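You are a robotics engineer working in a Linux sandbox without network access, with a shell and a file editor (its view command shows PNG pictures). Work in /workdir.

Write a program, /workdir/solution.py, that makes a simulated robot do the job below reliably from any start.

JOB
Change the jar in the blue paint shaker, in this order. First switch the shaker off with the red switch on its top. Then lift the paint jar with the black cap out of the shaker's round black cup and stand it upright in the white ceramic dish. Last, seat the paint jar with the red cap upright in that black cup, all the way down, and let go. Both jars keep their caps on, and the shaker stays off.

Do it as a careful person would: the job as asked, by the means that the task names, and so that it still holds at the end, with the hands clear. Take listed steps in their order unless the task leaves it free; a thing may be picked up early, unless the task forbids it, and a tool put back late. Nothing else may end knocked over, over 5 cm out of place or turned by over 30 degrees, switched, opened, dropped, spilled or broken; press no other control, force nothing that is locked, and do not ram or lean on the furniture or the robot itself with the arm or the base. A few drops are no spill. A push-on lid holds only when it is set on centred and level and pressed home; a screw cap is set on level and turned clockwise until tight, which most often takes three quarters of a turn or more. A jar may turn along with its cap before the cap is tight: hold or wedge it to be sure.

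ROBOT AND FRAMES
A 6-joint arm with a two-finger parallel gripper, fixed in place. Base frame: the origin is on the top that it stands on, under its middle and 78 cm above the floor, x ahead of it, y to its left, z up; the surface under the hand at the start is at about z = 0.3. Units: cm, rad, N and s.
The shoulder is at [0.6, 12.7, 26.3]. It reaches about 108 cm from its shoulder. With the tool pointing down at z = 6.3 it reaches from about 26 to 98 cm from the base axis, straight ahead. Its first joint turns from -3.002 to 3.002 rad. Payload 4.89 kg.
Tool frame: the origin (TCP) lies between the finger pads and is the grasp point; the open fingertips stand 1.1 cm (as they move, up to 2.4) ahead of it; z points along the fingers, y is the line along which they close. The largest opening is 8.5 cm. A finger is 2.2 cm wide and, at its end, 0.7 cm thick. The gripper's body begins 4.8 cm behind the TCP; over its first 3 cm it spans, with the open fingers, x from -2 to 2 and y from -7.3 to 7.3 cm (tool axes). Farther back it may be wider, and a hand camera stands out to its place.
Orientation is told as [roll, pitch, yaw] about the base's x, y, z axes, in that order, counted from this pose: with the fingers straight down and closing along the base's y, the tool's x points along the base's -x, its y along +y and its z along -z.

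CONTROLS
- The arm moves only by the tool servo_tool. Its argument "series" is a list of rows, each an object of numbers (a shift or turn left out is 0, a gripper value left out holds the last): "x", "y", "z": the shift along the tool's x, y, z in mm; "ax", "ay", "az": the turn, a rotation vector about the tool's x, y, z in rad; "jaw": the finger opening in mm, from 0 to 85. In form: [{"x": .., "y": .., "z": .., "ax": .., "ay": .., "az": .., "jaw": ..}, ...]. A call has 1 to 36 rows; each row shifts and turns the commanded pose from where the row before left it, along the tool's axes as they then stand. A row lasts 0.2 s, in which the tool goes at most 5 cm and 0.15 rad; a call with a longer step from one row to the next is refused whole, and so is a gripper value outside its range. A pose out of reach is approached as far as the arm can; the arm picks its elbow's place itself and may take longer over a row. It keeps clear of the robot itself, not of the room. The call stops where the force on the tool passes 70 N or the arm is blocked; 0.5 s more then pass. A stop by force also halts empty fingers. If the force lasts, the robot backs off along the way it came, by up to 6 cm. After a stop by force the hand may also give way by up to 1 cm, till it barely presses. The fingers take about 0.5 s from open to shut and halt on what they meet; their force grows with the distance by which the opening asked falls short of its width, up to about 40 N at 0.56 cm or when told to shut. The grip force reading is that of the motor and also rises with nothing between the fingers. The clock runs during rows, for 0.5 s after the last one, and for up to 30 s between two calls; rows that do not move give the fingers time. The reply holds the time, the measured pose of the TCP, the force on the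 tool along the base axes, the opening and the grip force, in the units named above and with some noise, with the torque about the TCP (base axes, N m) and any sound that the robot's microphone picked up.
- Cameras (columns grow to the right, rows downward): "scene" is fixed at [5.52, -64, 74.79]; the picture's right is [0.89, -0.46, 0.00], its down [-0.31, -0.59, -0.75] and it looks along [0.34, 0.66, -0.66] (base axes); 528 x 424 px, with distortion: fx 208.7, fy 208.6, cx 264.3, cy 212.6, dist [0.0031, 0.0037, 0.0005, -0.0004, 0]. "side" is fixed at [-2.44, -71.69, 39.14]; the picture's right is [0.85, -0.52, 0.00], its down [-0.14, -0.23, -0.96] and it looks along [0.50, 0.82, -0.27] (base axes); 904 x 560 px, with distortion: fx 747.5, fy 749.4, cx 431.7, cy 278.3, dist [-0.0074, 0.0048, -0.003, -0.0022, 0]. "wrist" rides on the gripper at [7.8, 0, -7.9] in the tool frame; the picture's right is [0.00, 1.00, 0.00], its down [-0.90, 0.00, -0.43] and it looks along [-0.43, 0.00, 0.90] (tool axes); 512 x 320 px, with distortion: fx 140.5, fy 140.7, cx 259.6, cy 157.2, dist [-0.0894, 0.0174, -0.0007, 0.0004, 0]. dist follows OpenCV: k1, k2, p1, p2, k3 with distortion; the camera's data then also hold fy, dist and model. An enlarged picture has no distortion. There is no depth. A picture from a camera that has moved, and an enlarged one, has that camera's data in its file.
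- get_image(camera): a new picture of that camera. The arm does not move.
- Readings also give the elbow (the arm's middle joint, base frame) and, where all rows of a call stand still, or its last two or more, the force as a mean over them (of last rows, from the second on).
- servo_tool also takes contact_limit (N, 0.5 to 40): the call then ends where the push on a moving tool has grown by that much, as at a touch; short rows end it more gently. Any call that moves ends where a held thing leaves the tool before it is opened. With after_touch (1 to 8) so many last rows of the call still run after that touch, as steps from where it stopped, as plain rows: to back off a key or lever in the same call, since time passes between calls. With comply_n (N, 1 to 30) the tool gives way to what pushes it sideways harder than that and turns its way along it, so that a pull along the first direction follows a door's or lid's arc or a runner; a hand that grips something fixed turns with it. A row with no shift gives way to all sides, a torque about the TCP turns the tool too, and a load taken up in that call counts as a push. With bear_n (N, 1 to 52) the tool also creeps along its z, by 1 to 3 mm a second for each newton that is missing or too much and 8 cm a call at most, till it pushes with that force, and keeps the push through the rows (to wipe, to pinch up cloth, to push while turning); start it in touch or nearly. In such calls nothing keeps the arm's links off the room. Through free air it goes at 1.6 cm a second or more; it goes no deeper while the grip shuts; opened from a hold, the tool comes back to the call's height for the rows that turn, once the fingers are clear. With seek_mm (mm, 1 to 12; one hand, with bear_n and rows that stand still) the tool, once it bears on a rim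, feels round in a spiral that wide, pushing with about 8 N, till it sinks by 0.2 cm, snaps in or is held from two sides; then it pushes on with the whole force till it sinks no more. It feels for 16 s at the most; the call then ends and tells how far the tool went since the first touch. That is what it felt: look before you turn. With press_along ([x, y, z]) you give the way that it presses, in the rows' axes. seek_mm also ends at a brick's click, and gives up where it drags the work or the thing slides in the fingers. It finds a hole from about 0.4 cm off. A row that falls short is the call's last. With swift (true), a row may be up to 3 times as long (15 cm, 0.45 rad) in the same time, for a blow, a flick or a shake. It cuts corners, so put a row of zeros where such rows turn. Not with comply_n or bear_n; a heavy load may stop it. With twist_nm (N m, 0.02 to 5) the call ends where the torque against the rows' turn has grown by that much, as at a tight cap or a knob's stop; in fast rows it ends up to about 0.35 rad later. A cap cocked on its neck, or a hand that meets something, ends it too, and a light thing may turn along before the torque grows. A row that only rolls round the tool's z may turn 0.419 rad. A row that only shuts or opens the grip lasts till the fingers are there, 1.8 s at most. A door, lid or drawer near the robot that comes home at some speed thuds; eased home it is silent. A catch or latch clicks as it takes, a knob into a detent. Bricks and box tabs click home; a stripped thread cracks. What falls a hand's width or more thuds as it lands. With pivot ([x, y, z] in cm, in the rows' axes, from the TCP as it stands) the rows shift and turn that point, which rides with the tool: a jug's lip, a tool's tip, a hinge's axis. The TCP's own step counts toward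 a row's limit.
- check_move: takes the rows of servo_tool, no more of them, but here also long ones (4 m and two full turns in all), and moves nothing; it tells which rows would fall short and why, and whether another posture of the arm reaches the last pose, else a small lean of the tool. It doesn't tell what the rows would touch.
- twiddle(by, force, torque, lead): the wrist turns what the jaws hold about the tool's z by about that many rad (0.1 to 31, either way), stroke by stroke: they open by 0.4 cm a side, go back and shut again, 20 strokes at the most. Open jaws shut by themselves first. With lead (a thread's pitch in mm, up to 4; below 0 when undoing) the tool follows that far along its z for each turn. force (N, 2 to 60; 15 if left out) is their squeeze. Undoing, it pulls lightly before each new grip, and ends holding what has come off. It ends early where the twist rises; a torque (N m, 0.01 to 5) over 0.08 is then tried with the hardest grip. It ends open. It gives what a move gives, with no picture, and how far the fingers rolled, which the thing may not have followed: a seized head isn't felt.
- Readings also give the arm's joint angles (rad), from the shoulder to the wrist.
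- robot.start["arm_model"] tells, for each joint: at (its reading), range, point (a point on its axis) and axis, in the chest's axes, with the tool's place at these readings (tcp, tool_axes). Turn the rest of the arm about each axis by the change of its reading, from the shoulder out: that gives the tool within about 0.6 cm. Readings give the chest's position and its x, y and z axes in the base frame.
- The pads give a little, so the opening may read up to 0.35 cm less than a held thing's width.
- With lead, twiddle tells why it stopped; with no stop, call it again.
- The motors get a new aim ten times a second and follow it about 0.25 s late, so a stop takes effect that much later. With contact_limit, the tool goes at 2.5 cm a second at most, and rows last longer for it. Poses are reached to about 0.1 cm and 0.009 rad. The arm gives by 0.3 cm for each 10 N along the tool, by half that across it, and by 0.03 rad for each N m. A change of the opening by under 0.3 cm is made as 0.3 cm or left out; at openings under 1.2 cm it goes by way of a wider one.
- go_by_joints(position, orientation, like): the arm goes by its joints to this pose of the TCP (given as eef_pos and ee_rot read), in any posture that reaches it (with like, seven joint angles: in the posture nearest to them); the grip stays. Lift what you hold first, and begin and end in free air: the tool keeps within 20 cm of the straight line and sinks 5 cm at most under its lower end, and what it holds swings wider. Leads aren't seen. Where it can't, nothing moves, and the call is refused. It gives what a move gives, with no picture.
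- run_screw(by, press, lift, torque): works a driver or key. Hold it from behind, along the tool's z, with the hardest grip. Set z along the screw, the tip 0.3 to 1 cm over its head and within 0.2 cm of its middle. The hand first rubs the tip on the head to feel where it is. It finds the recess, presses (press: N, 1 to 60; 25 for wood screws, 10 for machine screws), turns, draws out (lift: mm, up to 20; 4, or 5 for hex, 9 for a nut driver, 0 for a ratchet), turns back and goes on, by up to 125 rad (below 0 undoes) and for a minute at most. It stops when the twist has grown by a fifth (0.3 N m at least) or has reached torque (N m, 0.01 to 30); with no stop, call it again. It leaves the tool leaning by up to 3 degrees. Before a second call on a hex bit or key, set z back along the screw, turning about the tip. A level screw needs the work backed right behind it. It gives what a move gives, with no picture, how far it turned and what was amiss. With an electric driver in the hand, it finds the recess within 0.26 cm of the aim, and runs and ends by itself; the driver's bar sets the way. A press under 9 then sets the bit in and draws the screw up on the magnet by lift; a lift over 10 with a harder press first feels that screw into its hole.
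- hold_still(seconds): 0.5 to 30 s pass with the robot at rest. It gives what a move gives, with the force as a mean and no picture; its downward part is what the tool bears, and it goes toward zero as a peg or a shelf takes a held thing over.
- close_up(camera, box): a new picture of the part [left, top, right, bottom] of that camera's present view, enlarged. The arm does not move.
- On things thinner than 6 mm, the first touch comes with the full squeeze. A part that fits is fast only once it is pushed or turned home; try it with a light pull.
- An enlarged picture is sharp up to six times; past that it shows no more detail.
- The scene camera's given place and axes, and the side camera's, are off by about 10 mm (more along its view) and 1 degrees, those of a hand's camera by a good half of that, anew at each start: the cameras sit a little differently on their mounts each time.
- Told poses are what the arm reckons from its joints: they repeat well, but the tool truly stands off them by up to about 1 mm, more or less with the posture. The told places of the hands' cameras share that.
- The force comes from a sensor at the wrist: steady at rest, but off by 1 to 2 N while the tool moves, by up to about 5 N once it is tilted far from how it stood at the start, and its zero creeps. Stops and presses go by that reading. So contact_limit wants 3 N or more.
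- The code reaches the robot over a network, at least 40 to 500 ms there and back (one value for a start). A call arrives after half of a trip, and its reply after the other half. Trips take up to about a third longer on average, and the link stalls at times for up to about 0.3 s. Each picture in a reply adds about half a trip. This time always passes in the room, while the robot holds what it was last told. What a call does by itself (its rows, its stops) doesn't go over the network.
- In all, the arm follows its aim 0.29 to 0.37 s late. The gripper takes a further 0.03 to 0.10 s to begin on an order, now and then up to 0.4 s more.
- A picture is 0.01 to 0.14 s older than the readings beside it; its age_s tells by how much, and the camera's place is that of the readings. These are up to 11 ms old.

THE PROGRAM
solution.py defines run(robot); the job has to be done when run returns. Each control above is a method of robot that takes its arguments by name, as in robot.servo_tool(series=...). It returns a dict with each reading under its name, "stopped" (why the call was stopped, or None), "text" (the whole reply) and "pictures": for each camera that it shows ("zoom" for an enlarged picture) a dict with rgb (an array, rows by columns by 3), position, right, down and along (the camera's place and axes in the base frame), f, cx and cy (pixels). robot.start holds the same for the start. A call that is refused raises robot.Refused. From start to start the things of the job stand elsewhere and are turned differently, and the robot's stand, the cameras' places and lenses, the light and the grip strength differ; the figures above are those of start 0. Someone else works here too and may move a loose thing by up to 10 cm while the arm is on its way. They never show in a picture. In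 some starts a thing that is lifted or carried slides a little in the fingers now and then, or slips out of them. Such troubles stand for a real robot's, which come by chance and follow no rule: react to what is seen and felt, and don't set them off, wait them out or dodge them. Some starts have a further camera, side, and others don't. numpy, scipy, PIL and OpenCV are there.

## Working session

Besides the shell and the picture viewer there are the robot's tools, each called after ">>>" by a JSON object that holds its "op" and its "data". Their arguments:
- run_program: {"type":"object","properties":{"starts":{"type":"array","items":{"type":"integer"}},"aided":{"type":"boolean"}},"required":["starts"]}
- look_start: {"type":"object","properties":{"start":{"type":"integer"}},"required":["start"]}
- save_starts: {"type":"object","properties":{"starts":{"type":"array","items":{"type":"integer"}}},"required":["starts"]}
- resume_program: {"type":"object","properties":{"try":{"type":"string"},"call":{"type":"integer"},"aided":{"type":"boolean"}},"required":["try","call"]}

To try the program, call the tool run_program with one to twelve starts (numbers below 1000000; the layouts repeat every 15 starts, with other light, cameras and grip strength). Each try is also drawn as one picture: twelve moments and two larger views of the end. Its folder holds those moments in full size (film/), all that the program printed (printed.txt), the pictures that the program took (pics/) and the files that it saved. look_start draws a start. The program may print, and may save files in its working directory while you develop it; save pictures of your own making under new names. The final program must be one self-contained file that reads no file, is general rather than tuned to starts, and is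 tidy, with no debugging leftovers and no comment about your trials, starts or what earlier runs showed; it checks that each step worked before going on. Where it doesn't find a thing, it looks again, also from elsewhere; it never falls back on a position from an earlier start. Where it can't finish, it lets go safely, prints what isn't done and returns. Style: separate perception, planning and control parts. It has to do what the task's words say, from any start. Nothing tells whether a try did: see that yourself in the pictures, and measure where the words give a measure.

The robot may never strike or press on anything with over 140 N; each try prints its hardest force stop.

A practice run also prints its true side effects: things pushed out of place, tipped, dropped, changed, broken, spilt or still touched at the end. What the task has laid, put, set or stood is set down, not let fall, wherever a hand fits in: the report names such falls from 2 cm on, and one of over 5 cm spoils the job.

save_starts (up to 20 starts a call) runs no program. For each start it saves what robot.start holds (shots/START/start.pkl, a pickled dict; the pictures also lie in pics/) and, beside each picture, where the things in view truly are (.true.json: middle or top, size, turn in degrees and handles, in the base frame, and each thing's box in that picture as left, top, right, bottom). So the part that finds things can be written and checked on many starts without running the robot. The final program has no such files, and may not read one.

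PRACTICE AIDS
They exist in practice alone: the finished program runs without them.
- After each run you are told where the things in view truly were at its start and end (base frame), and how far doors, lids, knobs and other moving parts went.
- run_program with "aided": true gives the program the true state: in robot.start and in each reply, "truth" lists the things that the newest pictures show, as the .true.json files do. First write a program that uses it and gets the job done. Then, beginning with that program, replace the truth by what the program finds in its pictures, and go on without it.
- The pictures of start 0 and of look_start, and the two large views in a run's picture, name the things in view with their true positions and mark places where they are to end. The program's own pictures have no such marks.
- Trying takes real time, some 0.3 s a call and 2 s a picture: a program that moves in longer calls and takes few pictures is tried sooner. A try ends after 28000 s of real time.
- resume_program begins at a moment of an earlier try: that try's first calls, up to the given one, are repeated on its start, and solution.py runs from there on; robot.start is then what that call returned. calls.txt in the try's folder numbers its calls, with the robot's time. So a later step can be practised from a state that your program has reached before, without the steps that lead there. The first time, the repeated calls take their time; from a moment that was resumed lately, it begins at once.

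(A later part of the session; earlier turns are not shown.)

>>> {"op": "run_program", "data": {"starts": [120,121,122,123,124,125,126,127,128,129,130,131]}}

```text
start 120: the program ran to its end; ended at 200 s after 103 calls; force stops 0; side effects: none; picture: runs/033_start120/film.png
truly, at the start (base frame, cm): paint shaker switch middle [74.0, 17.9, 5.1], turned to 14.0 degrees (shut -14.0, open 14.0); black paint jar middle [75.6, 23.6, 7.8], turned 101.0 degrees; thinner dish middle [36.6, -21.7, 1.3], turned -142.0 degrees; red paint jar middle [53.7, -15.6, 2.5], turned -45.0 degrees; shaker well top [75.6, 23.6, 5.6], turned 103.0 degrees; magnifier head middle [13.0, 29.7, 47.4], turned to -0.0 degrees (shut -15.0, open 60.0); truck cab middle [21.8, 18.7, 6.1], turned -44.0 degrees; boom rest middle [27.2, 13.6, 7.5], turned -44.0 degrees; chrome bumper middle [42.8, 28.1, 1.7], turned 48.0 degrees; mirror head middle [29.4, 30.6, 0.5], turned -45.0 degrees; paper towel middle [42.2, 28.9, 0.4], its own corners [[25.8, 31.9, 0.4], [43.8, 11.7, 0.4], [58.9, 25.6, 0.4], [39.8, 46.5, 0.3]], 100% lying open; paper towel middle [41.5, 26.8, 0.3], its own corners [[24.7, 28.4, 0.3], [44.3, 10.3, 0.7], [58.7, 24.8, 0.3], [38.6, 43.5, 0.3]], 100% lying open; thinner bottle cap middle [45.7, 62.6, 15.3], turned -37.0 degrees; cement jar cap middle [53.5, 54.9, 11.3], turned -54.0 degrees; white paint jar cap middle [53.1, 45.6, 5.6], turned -39.0 degrees; ladder bracket middle [37.8, 20.3, 0.5], turned 174.0 degrees
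truly, at the end (base frame, cm): paint shaker switch middle [74.0, 17.9, 5.1], turned to -14.0 degrees (shut -14.0, open 14.0); black paint jar middle [36.4, -21.8, 2.6], turned -172.0 degrees; thinner dish middle [36.6, -21.7, 1.2], turned -142.0 degrees; red paint jar middle [75.7, 23.1, 7.8], turned 112.0 degrees; shaker well top [75.8, 23.1, 5.6], turned -63.0 degrees; red paint jar cap middle [75.7, 23.1, 9.8], turned 112.0 degrees; shaker cup middle [75.8, 23.1, 6.1], turned to 209502.4 degrees (shut 0.0, open 360.0); paint shaker middle [74.5, 22.2, 2.4], turned -45.0 degrees; bench lamp plug middle [90.0, 22.1, 15.0], turned -45.0 degrees; paint shaker plug middle [73.1, 39.1, 15.0], turned -45.0 degrees; model ladder middle [70.2, 14.4, 0.5], turned -44.0 degrees; paint shaker cord middle [72.2, 35.9, 3.7]; bench lamp cord middle [89.6, 18.9, 3.6]; boom middle [65.7, 10.7, 4.9], turned to 0.0 degrees (shut 0.0, open 45.0); boom extension middle [62.6, 13.8, 5.0], slid to 0.0 (shut 0.0, open 15.0); model ladder middle [69.0, 12.4, 0.5], turned -43.0 degrees
truly, parts that move: paint shaker switch turns from -14 (shut) to 14 (open) degrees: 14 at the start, -14 to 14 on the way, -14 at the end; magnifier head turns from -15 (shut) to 60 (open) degrees: -0 at the start, -0 to -0 on the way, -0 at the end; rear left wheel turns from 0 (shut) to 360 (open) degrees: -0 at the start, -0 to -0 on the way, -0 at the end; boom extension slides from 0 (shut) to 150 (open) mm: 0 at the start, 0 to 0 on the way, 0 at the end; boom turns from 0 (shut) to 45 (open) degrees: 0 at the start, 0 to 0 on the way, 0 at the end; third left parts cabinet drawer slides from 0 (shut) to 125 (open) mm: 0 at the start, 0 to 0 on the way, 0 at the end; shaker cup turns from 0 (shut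) to 360 (open) degrees: 181877 at the start, 181877 to 209503 on the way, 209502 at the end
Done.

start 121: the program ran to its end; ended at 208 s after 115 calls; force stops 0; side effects: none; picture: runs/033_start121/film.png
truly, at the start (base frame, cm): paint shaker switch middle [74.0, 17.9, 5.1], turned to 14.0 degrees (shut -14.0, open 14.0); black paint jar middle [75.8, 23.7, 7.8], turned 64.0 degrees; thinner dish middle [29.6, -26.4, 1.2], turned 102.0 degrees; red paint jar middle [53.7, -15.5, 2.5], turned -45.0 degrees; shaker well top [75.8, 23.6, 5.6], turned 66.0 degrees; magnifier head middle [13.0, 29.7, 47.4], turned to -0.0 degrees (shut -15.0, open 60.0); thinner bottle cap middle [45.7, 62.7, 15.3], turned -37.0 degrees; cement jar cap middle [53.4, 54.9, 11.3], turned -54.0 degrees; thinner bottle middle [45.7, 62.7, 10.9], turned -37.0 degrees; silver paint jar cap middle [43.7, 55.0, 5.6], turned -53.0 degrees; cement jar middle [53.4, 54.9, 8.9], turned -54.0 degrees; white paint jar cap middle [53.1, 45.6, 5.6], turned -39.0 degrees; silver paint jar middle [43.7, 55.0, 3.6], turned -53.0 degrees; tub lid middle [24.3, 39.2, 0.7], turned -45.0 degrees; white paint jar middle [53.1, 45.6, 3.6], turned -39.0 degrees; yellow paint jar cap middle [57.8, 41.0, 5.6], turned -32.0 degrees
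truly, at the end (base frame, cm): paint shaker switch middle [74.0, 17.9, 5.1], turned to -14.0 degrees (shut -14.0, open 14.0); black paint jar middle [29.4, -26.4, 2.6], turned 58.0 degrees; thinner dish middle [29.6, -26.4, 1.2], turned 102.0 degrees; red paint jar middle [75.5, 23.6, 7.8], turned 102.0 degrees; shaker well top [75.4, 23.5, 5.6], turned 153.0 degrees; red paint jar cap middle [75.5, 23.6, 9.8], turned 102.0 degrees; shaker cup middle [75.4, 23.5, 6.1], turned to 183797.7 degrees (shut 0.0, open 360.0); paint shaker middle [74.5, 22.2, 2.4], turned -45.0 degrees; bench lamp plug middle [90.0, 22.2, 15.0], turned -45.0 degrees; paint shaker plug middle [73.0, 39.1, 15.0], turned -45.0 degrees; paint shaker cord middle [72.2, 35.9, 3.7]; model ladder middle [70.2, 14.4, 0.5], turned -44.0 degrees; bench lamp cord middle [89.6, 18.9, 3.6]; boom middle [65.7, 10.7, 4.9], turned to 0.0 degrees (shut 0.0, open 45.0); boom extension middle [62.6, 13.8, 5.0], slid to 0.0 (shut 0.0, open 15.0); model ladder middle [69.0, 12.5, 0.5], turned -43.0 degrees
truly, parts that move: paint shaker switch turns from -14 (shut) to 14 (open) degrees: 14 at the start, -14 to 14 on the way, -14 at the end; magnifier head turns from -15 (shut) to 60 (open) degrees: -0 at the start, -0 to -0 on the way, -0 at the end; front right wheel turns from 0 (shut) to 360 (open) degrees: -0 at the start, -0 to -0 on the way, -0 at the end; front left wheel turns from 0 (shut) to 360 (open) degrees: -0 at the start, -0 to -0 on the way, -0 at the end; rear left wheel turns from 0 (shut) to 360 (open) degrees: -0 at the start, -0 to -0 on the way, -0 at the end; boom extension slides from 0 (shut) to 150 (open) mm: 0 at the start, 0 to 0 on the way, 0 at the end; boom turns from 0 (shut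) to 45 (open) degrees: 0 at the start, 0 to 0 on the way, 0 at the end; shaker cup turns from 0 (shut) to 360 (open) degrees: 159539 at the start, 159539 to 183798 on the way, 183798 at the end
Done.

start 122: the program ran to its end; ended at 144 s after 104 calls; force stops 0; side effects: none; picture: runs/033_start122/film.png
truly, at the start (base frame, cm): paint shaker switch middle [40.3, -65.0, 5.1], turned to 14.0 degrees (shut -14.0, open 14.0); black paint jar middle [43.3, -70.1, 7.8], turned -17.0 degrees; thinner dish middle [54.0, 3.5, 1.2], turned -119.0 degrees; red paint jar middle [31.0, -27.0, 2.5], turned 180.0 degrees; shaker well top [43.3, -70.1, 5.6], turned -15.0 degrees; styrene strip middle [4.9, -70.6, 23.2], turned 179.0 degrees; top left parts cabinet drawer middle [3.1, -71.7, 24.8], slid to 0.0 (shut 0.0, open 12.5); styrene strip middle [1.3, -70.6, 23.2], turned -178.0 degrees; styrene rod middle [-4.8, -70.7, 23.5], turned 179.0 degrees; top second parts cabinet drawer middle [-6.6, -71.7, 24.8], slid to 0.0 (shut 0.0, open 12.5); styrene rod middle [-8.4, -70.6, 23.5], turned -178.0 degrees; second left parts cabinet drawer middle [3.1, -71.7, 17.5], slid to 0.0 (shut 0.0, open 12.5); styrene strip middle [4.9, -70.6, 15.9], turned 179.0 degrees; styrene strip middle [1.3, -70.6, 15.9], turned -178.0 degrees; second second parts cabinet drawer middle [-6.6, -71.7, 17.5], slid to 0.0 (shut 0.0, open 12.5); top third parts cabinet drawer middle [-16.3, -71.7, 24.8], slid to 0.0 (shut 0.0, open 12.5)
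truly, at the end (base frame, cm): paint shaker switch middle [40.3, -65.0, 5.1], turned to -14.0 degrees (shut -14.0, open 14.0); black paint jar middle [54.1, 3.4, 2.6], turned -156.0 degrees; thinner dish middle [54.0, 3.5, 1.2], turned -119.0 degrees; red paint jar middle [42.8, -69.7, 7.8], turned 95.0 degrees; shaker well top [42.8, -69.8, 5.6], turned 125.0 degrees; red paint jar cap middle [42.8, -69.7, 9.8], turned 95.0 degrees; shaker cup middle [42.8, -69.8, 6.1], turned to 94625.5 degrees (shut 0.0, open 360.0); paint shaker middle [43.0, -68.4, 2.4], turned -180.0 degrees; bench lamp plug middle [32.0, -79.3, 15.0], turned 180.0 degrees; paint shaker plug middle [56.0, -79.3, 15.0], turned 180.0 degrees; model ladder middle [40.5, -59.8, 0.5], turned -179.0 degrees; paint shaker cord middle [54.3, -76.4, 3.7]; boom middle [41.1, -54.0, 4.9], turned to 0.0 degrees (shut 0.0, open 45.0); boom extension middle [45.5, -54.0, 5.0], slid to 0.0 (shut 0.0, open 15.0); bench lamp cord middle [30.0, -76.7, 3.6]; model ladder middle [40.0, -57.6, 0.5], turned -178.0 degrees
truly, parts that move: paint shaker switch turns from -14 (shut) to 14 (open) degrees: 14 at the start, -14 to 14 on the way, -14 at the end; top left parts cabinet drawer slides from 0 (shut) to 125 (open) mm: 0 at the start, 0 to 0 on the way, 0 at the end; top second parts cabinet drawer slides from 0 (shut) to 125 (open) mm: 0 at the start, 0 to 0 on the way, 0 at the end; second left parts cabinet drawer slides from 0 (shut) to 125 (open) mm: 0 at the start, 0 to 0 on the way, 0 at the end; second second parts cabinet drawer slides from 0 (shut) to 125 (open) mm: 0 at the start, 0 to 0 on the way, 0 at the end; top third parts cabinet drawer slides from 0 (shut) to 125 (open) mm: 0 at the start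, 0 to 0 on the way, 0 at the end; rear left wheel turns from 0 (shut) to 360 (open) degrees: -0 at the start, -0 to -0 on the way, -0 at the end; boom extension slides from 0 (shut) to 150 (open) mm: 0 at the start, 0 to 0 on the way, 0 at the end
Done.

start 123: the program ran to its end; ended at 168 s after 99 calls; force stops 0; side effects: none; picture: runs/033_start123/film.png
truly, at the start (base frame, cm): paint shaker switch middle [74.0, 17.9, 5.1], turned to 14.0 degrees (shut -14.0, open 14.0); black paint jar middle [75.5, 23.6, 7.8], turned 122.0 degrees; thinner dish middle [47.3, -36.6, 1.2], turned 153.0 degrees; red paint jar middle [53.7, -15.6, 2.5], turned -45.0 degrees; shaker well top [75.5, 23.6, 5.6], turned 124.0 degrees; boom rest middle [27.2, 13.6, 7.5], turned -44.0 degrees; ladder bracket middle [42.3, 16.2, 0.5], turned 108.0 degrees; headlight bezel middle [46.2, 21.1, 0.6], turned -30.0 degrees; ladder bracket middle [40.5, 17.8, 0.5], turned -53.0 degrees; model fire truck middle [34.6, 6.4, 4.4], turned -44.0 degrees; headlight bezel middle [48.6, 20.4, 0.6], turned -70.0 degrees; ladder bracket middle [37.8, 20.3, 0.5], turned 174.0 degrees; chrome bumper middle [42.8, 28.1, 1.7], turned 48.0 degrees; model fire axe middle [48.9, 12.0, 0.4], turned -45.0 degrees; model fire axe middle [49.9, 11.9, 0.4], turned -45.0 degrees; paper towel middle [41.5, 26.8, 0.3], its own corners [[24.7, 28.4, 0.3], [44.3, 10.3, 0.7], [58.7, 24.8, 0.3], [38.6, 43.5, 0.3]], 100% lying open
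truly, at the end (base frame, cm): paint shaker switch middle [74.0, 17.9, 5.1], turned to -14.0 degrees (shut -14.0, open 14.0); black paint jar middle [47.2, -36.4, 2.6], turned -64.0 degrees; thinner dish middle [47.3, -36.6, 1.2], turned 153.0 degrees; red paint jar middle [75.5, 23.5, 7.8], turned 112.0 degrees; shaker well top [75.5, 23.6, 5.6], turned 116.0 degrees; red paint jar cap middle [75.5, 23.5, 9.8], turned 112.0 degrees; shaker cup middle [75.5, 23.6, 6.1], turned to 108520.9 degrees (shut 0.0, open 360.0); paint shaker middle [74.5, 22.2, 2.4], turned -45.0 degrees; bench lamp plug middle [90.0, 22.1, 15.0], turned -45.0 degrees; paint shaker plug middle [73.1, 39.1, 15.0], turned -45.0 degrees; paint shaker cord middle [72.2, 35.9, 3.7]; model ladder middle [70.2, 14.4, 0.5], turned -44.0 degrees; bench lamp cord middle [89.6, 18.9, 3.6]; boom middle [65.7, 10.7, 4.9], turned to 0.0 degrees (shut 0.0, open 45.0); boom extension middle [62.6, 13.8, 5.0], slid to 0.0 (shut 0.0, open 15.0); model ladder middle [69.0, 12.4, 0.5], turned -43.0 degrees
truly, parts that move: paint shaker switch turns from -14 (shut) to 14 (open) degrees: 14 at the start, -14 to 14 on the way, -14 at the end; rear left wheel turns from 0 (shut) to 360 (open) degrees: -0 at the start, -0 to -0 on the way, -0 at the end; shaker cup turns from 0 (shut) to 360 (open) degrees: 88169.4 at the start, 88169.4 to 108521 on the way, 108521 at the end; boom turns from 0 (shut) to 45 (open) degrees: 0 at the start, 0 to 0 on the way, 0 at the end; boom extension slides from 0 (shut) to 150 (open) mm: 0 at the start, 0 to 0 on the way, 0 at the end
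Done.

start 124: the program ran to its end; ended at 143 s after 97 calls; force stops 0; side effects: none; picture: runs/033_start124/film.png
truly, at the start (base frame, cm): paint shaker switch middle [74.0, 17.9, 5.1], turned to 14.0 degrees (shut -14.0, open 14.0); black paint jar middle [75.8, 23.6, 7.8], turned 49.0 degrees; thinner dish middle [43.0, -31.0, 1.2], turned 99.0 degrees; red paint jar middle [53.7, -15.5, 2.5], turned -45.0 degrees; shaker well top [75.8, 23.6, 5.6], turned 51.0 degrees; red paint jar cap middle [53.7, -15.5, 4.5], turned -45.0 degrees; rear left wheel middle [41.2, -4.7, 2.5], turned to -0.0 degrees (shut 0.0, open 360.0); wax tin middle [59.1, -30.0, 0.8], turned -45.0 degrees; cocktail stick middle [54.7, -2.2, 0.4], turned -45.0 degrees; putty stick middle [50.3, 2.9, 0.5], turned -45.0 degrees; rinsing jar middle [75.0, -12.7, 4.3], turned -45.0 degrees; mixing cup middle [73.6, -28.3, 2.1], turned -45.0 degrees; pin drill middle [59.7, 4.8, 0.7], turned -45.0 degrees; model fire truck middle [34.6, 6.4, 4.4], turned -44.0 degrees; boom middle [65.7, 10.7, 4.9], turned to 0.0 degrees (shut 0.0, open 45.0); boom turntable middle [73.2, 3.2, 3.0], turned -45.0 degrees
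truly, at the end (base frame, cm): paint shaker switch middle [74.0, 17.9, 5.1], turned to -14.0 degrees (shut -14.0, open 14.0); black paint jar middle [42.7, -30.8, 2.6], turned 48.0 degrees; thinner dish middle [43.0, -31.0, 1.2], turned 99.0 degrees; red paint jar middle [75.5, 23.2, 7.8], turned 112.0 degrees; shaker well top [75.4, 23.2, 5.6], turned -135.0 degrees; red paint jar cap middle [75.5, 23.2, 9.8], turned 112.0 degrees; shaker cup middle [75.4, 23.2, 6.1], turned to 90629.9 degrees (shut 0.0, open 360.0); paint shaker middle [74.5, 22.2, 2.4], turned -45.0 degrees; bench lamp plug middle [90.0, 22.2, 15.0], turned -45.0 degrees; paint shaker plug middle [73.0, 39.1, 15.0], turned -45.0 degrees; model ladder middle [70.2, 14.4, 0.5], turned -44.0 degrees; paint shaker cord middle [72.2, 35.9, 3.7]; bench lamp cord middle [89.6, 18.9, 3.6]; boom middle [65.7, 10.7, 4.9], turned to 0.0 degrees (shut 0.0, open 45.0); boom extension middle [62.6, 13.8, 5.0], slid to 0.0 (shut 0.0, open 15.0); model ladder middle [69.0, 12.5, 0.5], turned -43.0 degrees
truly, parts that move: paint shaker switch turns from -14 (shut) to 14 (open) degrees: 14 at the start, -14 to 14 on the way, -14 at the end; rear left wheel turns from 0 (shut) to 360 (open) degrees: -0 at the start, -0 to -0 on the way, -0 at the end; boom turns from 0 (shut) to 45 (open) degrees: 0 at the start, 0 to 0 on the way, 0 at the end; shaker cup turns from 0 (shut) to 360 (open) degrees: 71843.4 at the start, 71843.4 to 90629.9 on the way, 90629.9 at the end; boom extension slides from 0 (shut) to 150 (open) mm: 0 at the start, 0 to 0 on the way, 0 at the end
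Done.

start 125: the program ran to its end; ended at 177 s after 97 calls; force stops 0; side effects: none; picture: runs/033_start125/film.png
truly, at the start (base frame, cm): paint shaker switch middle [74.0, 17.9, 5.1], turned to 14.0 degrees (shut -14.0, open 14.0); black paint jar middle [75.4, 23.1, 7.8], turned -149.0 degrees; thinner dish middle [36.6, -44.0, 1.2], turned -97.0 degrees; red paint jar middle [53.7, -15.6, 2.5], turned -45.0 degrees; shaker well top [75.4, 23.2, 5.6], turned -146.0 degrees; white paint jar cap middle [53.1, 45.6, 5.6], turned -39.0 degrees; cement jar cap middle [53.5, 54.9, 11.3], turned -54.0 degrees; yellow paint jar cap middle [57.8, 40.9, 5.6], turned -32.0 degrees; magnifier head middle [13.0, 29.7, 47.4], turned to -0.0 degrees (shut -15.0, open 60.0); chrome bumper middle [42.8, 28.1, 1.7], turned 48.0 degrees; paint shaker plug middle [73.1, 39.1, 15.0], turned -45.0 degrees; white paint jar middle [53.1, 45.6, 3.6], turned -39.0 degrees; thinner bottle cap middle [45.7, 62.6, 15.3], turned -37.0 degrees; paper towel middle [42.2, 28.9, 0.4], its own corners [[25.8, 31.9, 0.4], [43.8, 11.7, 0.4], [58.9, 25.6, 0.4], [39.8, 46.5, 0.3]], 100% lying open; cement jar middle [53.5, 54.9, 8.9], turned -54.0 degrees; yellow paint jar middle [57.8, 40.9, 3.6], turned -32.0 degrees
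truly, at the end (base frame, cm): paint shaker switch middle [74.0, 17.9, 5.1], turned to -14.0 degrees (shut -14.0, open 14.0); black paint jar middle [36.4, -43.6, 2.6], turned -36.0 degrees; thinner dish middle [36.6, -44.0, 1.2], turned -97.0 degrees; red paint jar middle [75.3, 23.4, 7.8], turned 112.0 degrees; shaker well top [75.3, 23.4, 5.6], turned 158.0 degrees; red paint jar cap middle [75.3, 23.4, 9.8], turned 112.0 degrees; shaker cup middle [75.3, 23.4, 6.1], turned to 117203.3 degrees (shut 0.0, open 360.0); paint shaker middle [74.5, 22.2, 2.4], turned -45.0 degrees; bench lamp plug middle [90.0, 22.1, 15.0], turned -45.0 degrees; paint shaker plug middle [73.1, 39.1, 15.0], turned -45.0 degrees; paint shaker cord middle [72.2, 35.9, 3.7]; model ladder middle [70.2, 14.4, 0.5], turned -44.0 degrees; bench lamp cord middle [89.6, 18.9, 3.6]; boom middle [65.7, 10.7, 4.9], turned to 0.0 degrees (shut 0.0, open 45.0); boom extension middle [62.6, 13.8, 5.0], slid to 0.0 (shut 0.0, open 15.0); model ladder middle [69.0, 12.4, 0.5], turned -43.0 degrees
truly, parts that move: paint shaker switch turns from -14 (shut) to 14 (open) degrees: 14 at the start, -14 to 14 on the way, -14 at the end; magnifier head turns from -15 (shut) to 60 (open) degrees: -0 at the start, -0 to -0 on the way, -0 at the end; rear left wheel turns from 0 (shut) to 360 (open) degrees: -0 at the start, -0 to -0 on the way, -0 at the end; rear right wheel turns from 0 (shut) to 360 (open) degrees: -0 at the start, -0 to -0 on the way, -0 at the end; shaker cup turns from 0 (shut) to 360 (open) degrees: 96827.4 at the start, 96827.4 to 117204 on the way, 117203 at the end; boom turns from 0 (shut) to 45 (open) degrees: 0 at the start, 0 to 0 on the way, 0 at the end; boom extension slides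 from 0 (shut) to 150 (open) mm: 0 at the start, 0 to 0 on the way, 0 at the end; top drawer unit drawer slides from 0 (shut) to 455 (open) mm: 0 at the start, 0 to 0 on the way, 0 at the end
Done.

start 126: the program ran to its end; ended at 149 s after 104 calls; force stops 0; side effects: none; picture: runs/033_start126/film.png
truly, at the start (base frame, cm): paint shaker switch middle [74.0, 17.9, 5.1], turned to 14.0 degrees (shut -14.0, open 14.0); black paint jar middle [75.7, 23.0, 7.8], turned -95.0 degrees; thinner dish middle [23.0, -28.9, 1.2], turned 52.0 degrees; red paint jar middle [53.7, -15.6, 2.5], turned -45.0 degrees; shaker well top [75.6, 23.0, 5.6], turned -92.0 degrees; red paint jar cap middle [53.7, -15.6, 4.5], turned -45.0 degrees; boom middle [65.7, 10.7, 4.9], turned to 0.0 degrees (shut 0.0, open 45.0); cocktail stick middle [54.7, -2.2, 0.4], turned -45.0 degrees; boom extension middle [62.6, 13.8, 5.0], slid to 0.0 (shut 0.0, open 15.0); rear left wheel middle [41.2, -4.7, 2.5], turned to -0.0 degrees (shut 0.0, open 360.0); pin drill middle [59.7, 4.8, 0.7], turned -45.0 degrees; boom turntable middle [73.2, 3.2, 3.0], turned -45.0 degrees; rinsing jar middle [75.0, -12.7, 4.3], turned -45.0 degrees; model fire axe middle [53.0, 11.6, 0.4], turned -45.0 degrees; model fire axe middle [52.1, 11.8, 0.4], turned -45.0 degrees; wooden stand middle [73.2, 3.2, 1.4], turned -45.0 degrees
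truly, at the end (base frame, cm): paint shaker switch middle [74.0, 17.9, 5.1], turned to -14.0 degrees (shut -14.0, open 14.0); black paint jar middle [23.2, -28.8, 2.6], turned 16.0 degrees; thinner dish middle [23.0, -28.9, 1.2], turned 52.0 degrees; red paint jar middle [76.0, 23.2, 7.8], turned 113.0 degrees; shaker well top [75.9, 23.2, 5.6], turned -27.0 degrees; red paint jar cap middle [76.0, 23.2, 9.8], turned 113.0 degrees; shaker cup middle [75.9, 23.2, 6.1], turned to 93618.2 degrees (shut 0.0, open 360.0); paint shaker middle [74.5, 22.2, 2.4], turned -45.0 degrees; bench lamp plug middle [90.0, 22.1, 15.0], turned -45.0 degrees; paint shaker plug middle [73.1, 39.1, 15.0], turned -45.0 degrees; paint shaker cord middle [72.2, 35.9, 3.7]; model ladder middle [70.2, 14.4, 0.5], turned -44.0 degrees; bench lamp cord middle [89.6, 18.9, 3.6]; boom middle [65.7, 10.7, 4.9], turned to 0.0 degrees (shut 0.0, open 45.0); model ladder middle [69.0, 12.4, 0.5], turned -43.0 degrees; boom extension middle [62.6, 13.8, 5.0], slid to 0.0 (shut 0.0, open 15.0)
truly, parts that move: paint shaker switch turns from -14 (shut) to 14 (open) degrees: 14 at the start, -14 to 14 on the way, -14 at the end; boom turns from 0 (shut) to 45 (open) degrees: 0 at the start, 0 to 0 on the way, 0 at the end; boom extension slides from 0 (shut) to 150 (open) mm: 0 at the start, 0 to 0 on the way, 0 at the end; rear left wheel turns from 0 (shut) to 360 (open) degrees: -0 at the start, -0 to -0 on the way, -0 at the end; shaker cup turns from 0 (shut) to 360 (open) degrees: 76199.4 at the start, 76199.4 to 93618.2 on the way, 93618.2 at the end; front left wheel turns from 0 (shut) to 360 (open) degrees: -0 at the start, -0 to -0 on the way, -0 at the end
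Done.

start 127: the program ran to its end; ended at 154 s after 98 calls; force stops 0; side effects: none; picture: runs/033_start127/film.png
truly, at the start (base frame, cm): paint shaker switch middle [70.5, 21.5, 5.1], turned to 14.0 degrees (shut -14.0, open 14.0); black paint jar middle [72.4, 26.7, 7.8], turned -39.0 degrees; thinner dish middle [20.2, -27.8, 1.2], turned 127.0 degrees; red paint jar middle [50.2, -12.0, 2.5], turned -45.0 degrees; shaker well top [72.4, 26.7, 5.6], turned -37.0 degrees; magnifier head middle [9.4, 33.2, 47.4], turned to -0.0 degrees (shut -15.0, open 60.0); boom rest middle [23.7, 17.1, 7.5], turned -44.0 degrees; truck cab middle [18.3, 22.2, 6.1], turned -44.0 degrees; chrome bumper middle [39.3, 31.6, 1.7], turned 48.0 degrees; model fire truck middle [31.0, 9.9, 4.4], turned -44.0 degrees; headlight bezel middle [42.7, 24.6, 0.6], turned -30.0 degrees; paper towel middle [38.0, 30.4, 0.3], its own corners [[21.1, 32.0, 0.3], [40.8, 13.8, 0.7], [55.1, 28.3, 0.3], [35.0, 47.1, 0.3]], 100% lying open; paper towel middle [38.6, 32.5, 0.4], its own corners [[22.3, 35.4, 0.4], [40.3, 15.3, 0.4], [55.4, 29.1, 0.4], [36.2, 50.0, 0.3]], 100% lying open; headlight bezel middle [45.1, 23.9, 0.6], turned -70.0 degrees; wooden block middle [55.1, 21.2, 2.3], turned -45.0 degrees; boom extension middle [59.1, 17.3, 5.0], slid to 0.0 (shut 0.0, open 15.0)
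truly, at the end (base frame, cm): paint shaker switch middle [70.5, 21.4, 5.1], turned to -14.0 degrees (shut -14.0, open 14.0); black paint jar middle [20.4, -27.8, 2.6], turned -110.0 degrees; thinner dish middle [20.2, -27.8, 1.2], turned 127.0 degrees; red paint jar middle [71.8, 27.0, 7.8], turned 63.0 degrees; shaker well top [71.8, 27.0, 5.6], turned 152.0 degrees; red paint jar cap middle [71.8, 27.0, 9.8], turned 63.0 degrees; shaker cup middle [71.8, 27.0, 6.1], turned to 100637.2 degrees (shut 0.0, open 360.0); paint shaker middle [71.0, 25.8, 2.4], turned -45.0 degrees; bench lamp plug middle [86.5, 25.7, 15.0], turned -45.0 degrees; paint shaker plug middle [69.5, 42.7, 15.0], turned -45.0 degrees; paint shaker cord middle [68.6, 39.5, 3.7]; model ladder middle [66.7, 17.9, 0.5], turned -44.0 degrees; boom middle [62.2, 14.2, 4.9], turned to 0.0 degrees (shut 0.0, open 45.0); boom extension middle [59.1, 17.3, 5.0], slid to 0.0 (shut 0.0, open 15.0); bench lamp cord middle [86.1, 22.4, 3.6]; model ladder middle [65.5, 16.0, 0.5], turned -43.0 degrees
truly, parts that move: paint shaker switch turns from -14 (shut) to 14 (open) degrees: 14 at the start, -14 to 14 on the way, -14 at the end; magnifier head turns from -15 (shut) to 60 (open) degrees: -0 at the start, -0 to -0 on the way, -0 at the end; boom extension slides from 0 (shut) to 150 (open) mm: 0 at the start, 0 to 0 on the way, 0 at the end; rear left wheel turns from 0 (shut) to 360 (open) degrees: -0 at the start, -0 to -0 on the way, -0 at the end; shaker cup turns from 0 (shut) to 360 (open) degrees: 80609.4 at the start, 80609.4 to 100638 on the way, 100637 at the end; boom turns from 0 (shut) to 45 (open) degrees: 0 at the start, 0 to 0 on the way, 0 at the end
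Done.

start 128: the program ran to its end; ended at 134 s after 96 calls; force stops 0; side effects: none; picture: runs/033_start128/film.png
truly, at the start (base frame, cm): paint shaker switch middle [74.0, 17.9, 5.1], turned to 14.0 degrees (shut -14.0, open 14.0); black paint jar middle [75.6, 23.7, 7.8], turned 85.0 degrees; thinner dish middle [30.1, -33.4, 1.2], turned 98.0 degrees; red paint jar middle [53.7, -15.5, 2.5], turned -45.0 degrees; shaker well top [75.7, 23.7, 5.6], turned 87.0 degrees; red paint jar cap middle [53.7, -15.5, 4.5], turned -45.0 degrees; wax tin middle [59.1, -30.0, 0.8], turned -45.0 degrees; rear left wheel middle [41.2, -4.7, 2.5], turned to -0.0 degrees (shut 0.0, open 360.0); rinsing jar middle [75.0, -12.7, 4.3], turned -45.0 degrees; mixing cup middle [73.6, -28.3, 2.1], turned -45.0 degrees; pin drill middle [59.7, 4.8, 0.7], turned -45.0 degrees
truly, at the end (base frame, cm): paint shaker switch middle [74.0, 17.9, 5.1], turned to -14.0 degrees (shut -14.0, open 14.0); black paint jar middle [29.9, -33.2, 2.6], turned -12.0 degrees; thinner dish middle [30.1, -33.4, 1.2], turned 98.0 degrees; red paint jar middle [75.3, 23.3, 7.8], turned 112.0 degrees; shaker well top [75.3, 23.3, 5.6], turned -167.0 degrees; red paint jar cap middle [75.3, 23.3, 9.8], turned 112.0 degrees; shaker cup middle [75.3, 23.3, 6.1], turned to 89877.7 degrees (shut 0.0, open 360.0); paint shaker middle [74.5, 22.2, 2.4], turned -45.0 degrees; bench lamp plug middle [90.0, 22.2, 15.0], turned -45.0 degrees; paint shaker plug middle [73.0, 39.1, 15.0], turned -45.0 degrees; paint shaker cord middle [72.2, 35.9, 3.7]; model ladder middle [70.2, 14.4, 0.5], turned -44.0 degrees; bench lamp cord middle [89.6, 18.9, 3.6]; boom middle [65.7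, 10.7, 4.9], turned to 0.0 degrees (shut 0.0, open 45.0); boom extension middle [62.6, 13.8, 5.0], slid to 0.0 (shut 0.0, open 15.0); model ladder middle [69.0, 12.5, 0.5], turned -43.0 degrees
truly, parts that move: paint shaker switch turns from -14 (shut) to 14 (open) degrees: 14 at the start, -14 to 14 on the way, -14 at the end; rear left wheel turns from 0 (shut) to 360 (open) degrees: -0 at the start, -0 to -0 on the way, -0 at the end; shaker cup turns from 0 (shut) to 360 (open) degrees: 71123.4 at the start, 71123.4 to 89877.9 on the way, 89877.7 at the end; boom turns from 0 (shut) to 45 (open) degrees: 0 at the start, 0 to 0 on the way, 0 at the end; boom extension slides from 0 (shut) to 150 (open) mm: 0 at the start, 0 to 0 on the way, 0 at the end
Done.

start 129: the program ran to its end; ended at 155 s after 97 calls; force stops 0; side effects: none; picture: runs/033_start129/film.png
truly, at the start (base frame, cm): paint shaker switch middle [74.0, 17.9, 5.1], turned to 14.0 degrees (shut -14.0, open 14.0); black paint jar middle [75.7, 23.7, 7.8], turned 68.0 degrees; thinner dish middle [38.3, -44.3, 1.2], turned 115.0 degrees; red paint jar middle [53.7, -15.5, 2.5], turned -45.0 degrees; shaker well top [75.8, 23.6, 5.6], turned 70.0 degrees; model fire truck middle [34.6, 6.4, 4.4], turned -44.0 degrees; boom rest middle [27.2, 13.6, 7.5], turned -44.0 degrees; model fire axe middle [49.9, 11.9, 0.4], turned -45.0 degrees; rear left wheel middle [41.2, -4.7, 2.5], turned to -0.0 degrees (shut 0.0, open 360.0); model fire axe middle [53.0, 11.6, 0.4], turned -45.0 degrees; headlight bezel middle [46.2, 21.1, 0.6], turned -30.0 degrees; boom extension middle [62.6, 13.8, 5.0], slid to 0.0 (shut 0.0, open 15.0); truck cab middle [21.8, 18.7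, 6.1], turned -44.0 degrees; wooden block middle [58.7, 17.7, 2.3], turned -45.0 degrees; pin drill middle [59.7, 4.8, 0.7], turned -45.0 degrees; boom middle [65.7, 10.7, 4.9], turned to 0.0 degrees (shut 0.0, open 45.0)
truly, at the end (base frame, cm): paint shaker switch middle [74.0, 17.9, 5.1], turned to -14.0 degrees (shut -14.0, open 14.0); black paint jar middle [38.2, -44.1, 2.6], turned 179.0 degrees; thinner dish middle [38.3, -44.3, 1.2], turned 115.0 degrees; red paint jar middle [76.0, 23.3, 7.8], turned 122.0 degrees; shaker well top [75.9, 23.4, 5.6], turned 10.0 degrees; red paint jar cap middle [76.0, 23.3, 9.8], turned 122.0 degrees; shaker cup middle [75.9, 23.4, 6.1], turned to 102294.8 degrees (shut 0.0, open 360.0); paint shaker middle [74.5, 22.2, 2.4], turned -45.0 degrees; bench lamp plug middle [90.0, 22.2, 15.0], turned -45.0 degrees; paint shaker plug middle [73.0, 39.1, 15.0], turned -45.0 degrees; paint shaker cord middle [72.2, 35.9, 3.7]; model ladder middle [70.2, 14.4, 0.5], turned -44.0 degrees; bench lamp cord middle [89.6, 18.9, 3.6]; boom middle [65.7, 10.7, 4.9], turned to 0.0 degrees (shut 0.0, open 45.0); boom extension middle [62.6, 13.8, 5.0], slid to 0.0 (shut 0.0, open 15.0); model ladder middle [69.0, 12.5, 0.5], turned -43.0 degrees
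truly, parts that move: paint shaker switch turns from -14 (shut) to 14 (open) degrees: 14 at the start, -14 to 14 on the way, -14 at the end; rear left wheel turns from 0 (shut) to 360 (open) degrees: -0 at the start, -0 to -0 on the way, -0 at the end; boom extension slides from 0 (shut) to 150 (open) mm: 0 at the start, 0 to 0 on the way, 0 at the end; boom turns from 0 (shut) to 45 (open) degrees: 0 at the start, 0 to 0 on the way, 0 at the end; shaker cup turns from 0 (shut) to 360 (open) degrees: 83057.4 at the start, 83057.4 to 102295 on the way, 102295 at the end; top drawer unit drawer slides from 0 (shut) to 455 (open) mm: 0 at the start, 0 to 0 on the way, 0 at the end
Done.

start 130: the program ran to its end; ended at 158 s after 104 calls; force stops 0; side effects: none; picture: runs/033_start130/film.png
truly, at the start (base frame, cm): paint shaker switch middle [40.3, -65.0, 5.1], turned to 14.0 degrees (shut -14.0, open 14.0); black paint jar middle [43.2, -70.2, 7.8], turned -52.0 degrees; thinner dish middle [48.9, 1.9, 1.2], turned 20.0 degrees; red paint jar middle [31.0, -27.0, 2.5], turned 180.0 degrees; shaker well top [43.2, -70.2, 5.6], turned -50.0 degrees; boom middle [41.1, -54.0, 4.9], turned to 0.0 degrees (shut 0.0, open 45.0); boom extension middle [45.5, -54.0, 5.0], slid to 0.0 (shut 0.0, open 15.0); boom turntable middle [30.5, -54.0, 3.0], turned 180.0 degrees; pin drill middle [41.2, -45.7, 0.7], turned 180.0 degrees; wooden stand middle [30.5, -54.0, 1.4], turned -180.0 degrees; red paint jar cap middle [31.0, -27.0, 4.5], turned 180.0 degrees; stirring stick middle [19.2, -57.5, 6.8], turned -176.0 degrees; rinsing jar middle [18.0, -44.0, 4.3], turned -180.0 degrees; stirring stick middle [18.0, -57.7, 6.6], turned 180.0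 degrees; stirring stick middle [16.8, -57.5, 6.8], turned 176.0 degrees; model ladder middle [40.0, -57.6, 0.5], turned -178.0 degrees
truly, at the end (base frame, cm): paint shaker switch middle [40.3, -65.0, 5.1], turned to -14.0 degrees (shut -14.0, open 14.0); black paint jar middle [48.7, 2.0, 2.6], turned -48.0 degrees; thinner dish middle [48.9, 1.9, 1.2], turned 20.0 degrees; red paint jar middle [42.9, -70.3, 7.8], turned 98.0 degrees; shaker well top [42.8, -70.2, 5.6], turned -125.0 degrees; red paint jar cap middle [42.9, -70.3, 9.8], turned 98.0 degrees; shaker cup middle [42.8, -70.2, 6.1], turned to 95815.3 degrees (shut 0.0, open 360.0); paint shaker middle [43.0, -68.4, 2.4], turned -180.0 degrees; bench lamp plug middle [32.0, -79.3, 15.0], turned 180.0 degrees; paint shaker plug middle [56.0, -79.3, 15.0], turned 180.0 degrees; paint shaker cord middle [54.3, -76.4, 3.7]; model ladder middle [40.5, -59.8, 0.5], turned -179.0 degrees; bench lamp cord middle [30.0, -76.7, 3.6]; boom middle [41.1, -54.0, 4.9], turned to 0.0 degrees (shut 0.0, open 45.0); boom extension middle [45.5, -54.0, 5.0], slid to 0.0 (shut 0.0, open 15.0); model ladder middle [40.0, -57.6, 0.5], turned -178.0 degrees
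truly, parts that move: paint shaker switch turns from -14 (shut) to 14 (open) degrees: 14 at the start, -14 to 14 on the way, -14 at the end; boom turns from 0 (shut) to 45 (open) degrees: 0 at the start, 0 to 0 on the way, 0 at the end; boom extension slides from 0 (shut) to 150 (open) mm: 0 at the start, 0 to 0 on the way, 0 at the end; rear left wheel turns from 0 (shut) to 360 (open) degrees: -0 at the start, -0 to -0 on the way, -0 at the end; front left wheel turns from 0 (shut) to 360 (open) degrees: -0 at the start, -0 to -0 on the way, -0 at the end; shaker cup turns from 0 (shut) to 360 (open) degrees: 76595.4 at the start, 76595.4 to 95815.9 on the way, 95815.3 at the end
Done.

start 131: the program ran to its end; ended at 166 s after 101 calls; force stops 0; side effects: none; picture: runs/033_start131/film.png
truly, at the start (base frame, cm): paint shaker switch middle [74.0, 17.9, 5.1], turned to 14.0 degrees (shut -14.0, open 14.0); black paint jar middle [75.5, 23.1, 7.8], turned -133.0 degrees; thinner dish middle [24.5, -22.9, 1.2], turned -128.0 degrees; red paint jar middle [53.7, -15.6, 2.5], turned -45.0 degrees; shaker well top [75.5, 23.1, 5.6], turned -131.0 degrees; red paint jar cap middle [53.7, -15.6, 4.5], turned -45.0 degrees; wax tin middle [59.0, -30.1, 0.8], turned -45.0 degrees
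truly, at the end (base frame, cm): paint shaker switch middle [74.0, 17.9, 5.1], turned to -14.0 degrees (shut -14.0, open 14.0); black paint jar middle [24.8, -22.7, 2.6], turned -36.0 degrees; thinner dish middle [24.5, -22.9, 1.2], turned -128.0 degrees; red paint jar middle [75.6, 22.9, 7.8], turned 112.0 degrees; shaker well top [75.6, 23.0, 5.6], turned -100.0 degrees; red paint jar cap middle [75.6, 22.9, 9.8], turned 112.0 degrees; shaker cup middle [75.6, 23.0, 6.1], turned to 106505.3 degrees (shut 0.0, open 360.0); paint shaker middle [74.5, 22.2, 2.4], turned -45.0 degrees; bench lamp plug middle [90.0, 22.1, 15.0], turned -45.0 degrees; paint shaker plug middle [73.1, 39.1, 15.0], turned -45.0 degrees; model ladder middle [70.2, 14.4, 0.5], turned -44.0 degrees; paint shaker cord middle [72.2, 35.9, 3.7]; bench lamp cord middle [89.6, 18.9, 3.6]; boom middle [65.7, 10.7, 4.9], turned to 0.0 degrees (shut 0.0, open 45.0); boom extension middle [62.6, 13.8, 5.0], slid to 0.0 (shut 0.0, open 15.0); model ladder middle [69.0, 12.4, 0.5], turned -43.0 degrees
truly, parts that move: paint shaker switch turns from -14 (shut) to 14 (open) degrees: 14 at the start, -14 to 14 on the way, -14 at the end; rear left wheel turns from 0 (shut) to 360 (open) degrees: -0 at the start, -0 to -0 on the way, -0 at the end; shaker cup turns from 0 (shut) to 360 (open) degrees: 87197.4 at the start, 87197.4 to 106505 on the way, 106505 at the end; boom turns from 0 (shut) to 45 (open) degrees: 0 at the start, 0 to 0 on the way, 0 at the end; boom extension slides from 0 (shut) to 150 (open) mm: 0 at the start, 0 to 0 on the way, 0 at the end; front left wheel turns from 0 (shut) to 360 (open) degrees: -0 at the start, -0 to -0 on the way, -0 at the end
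Done.
```

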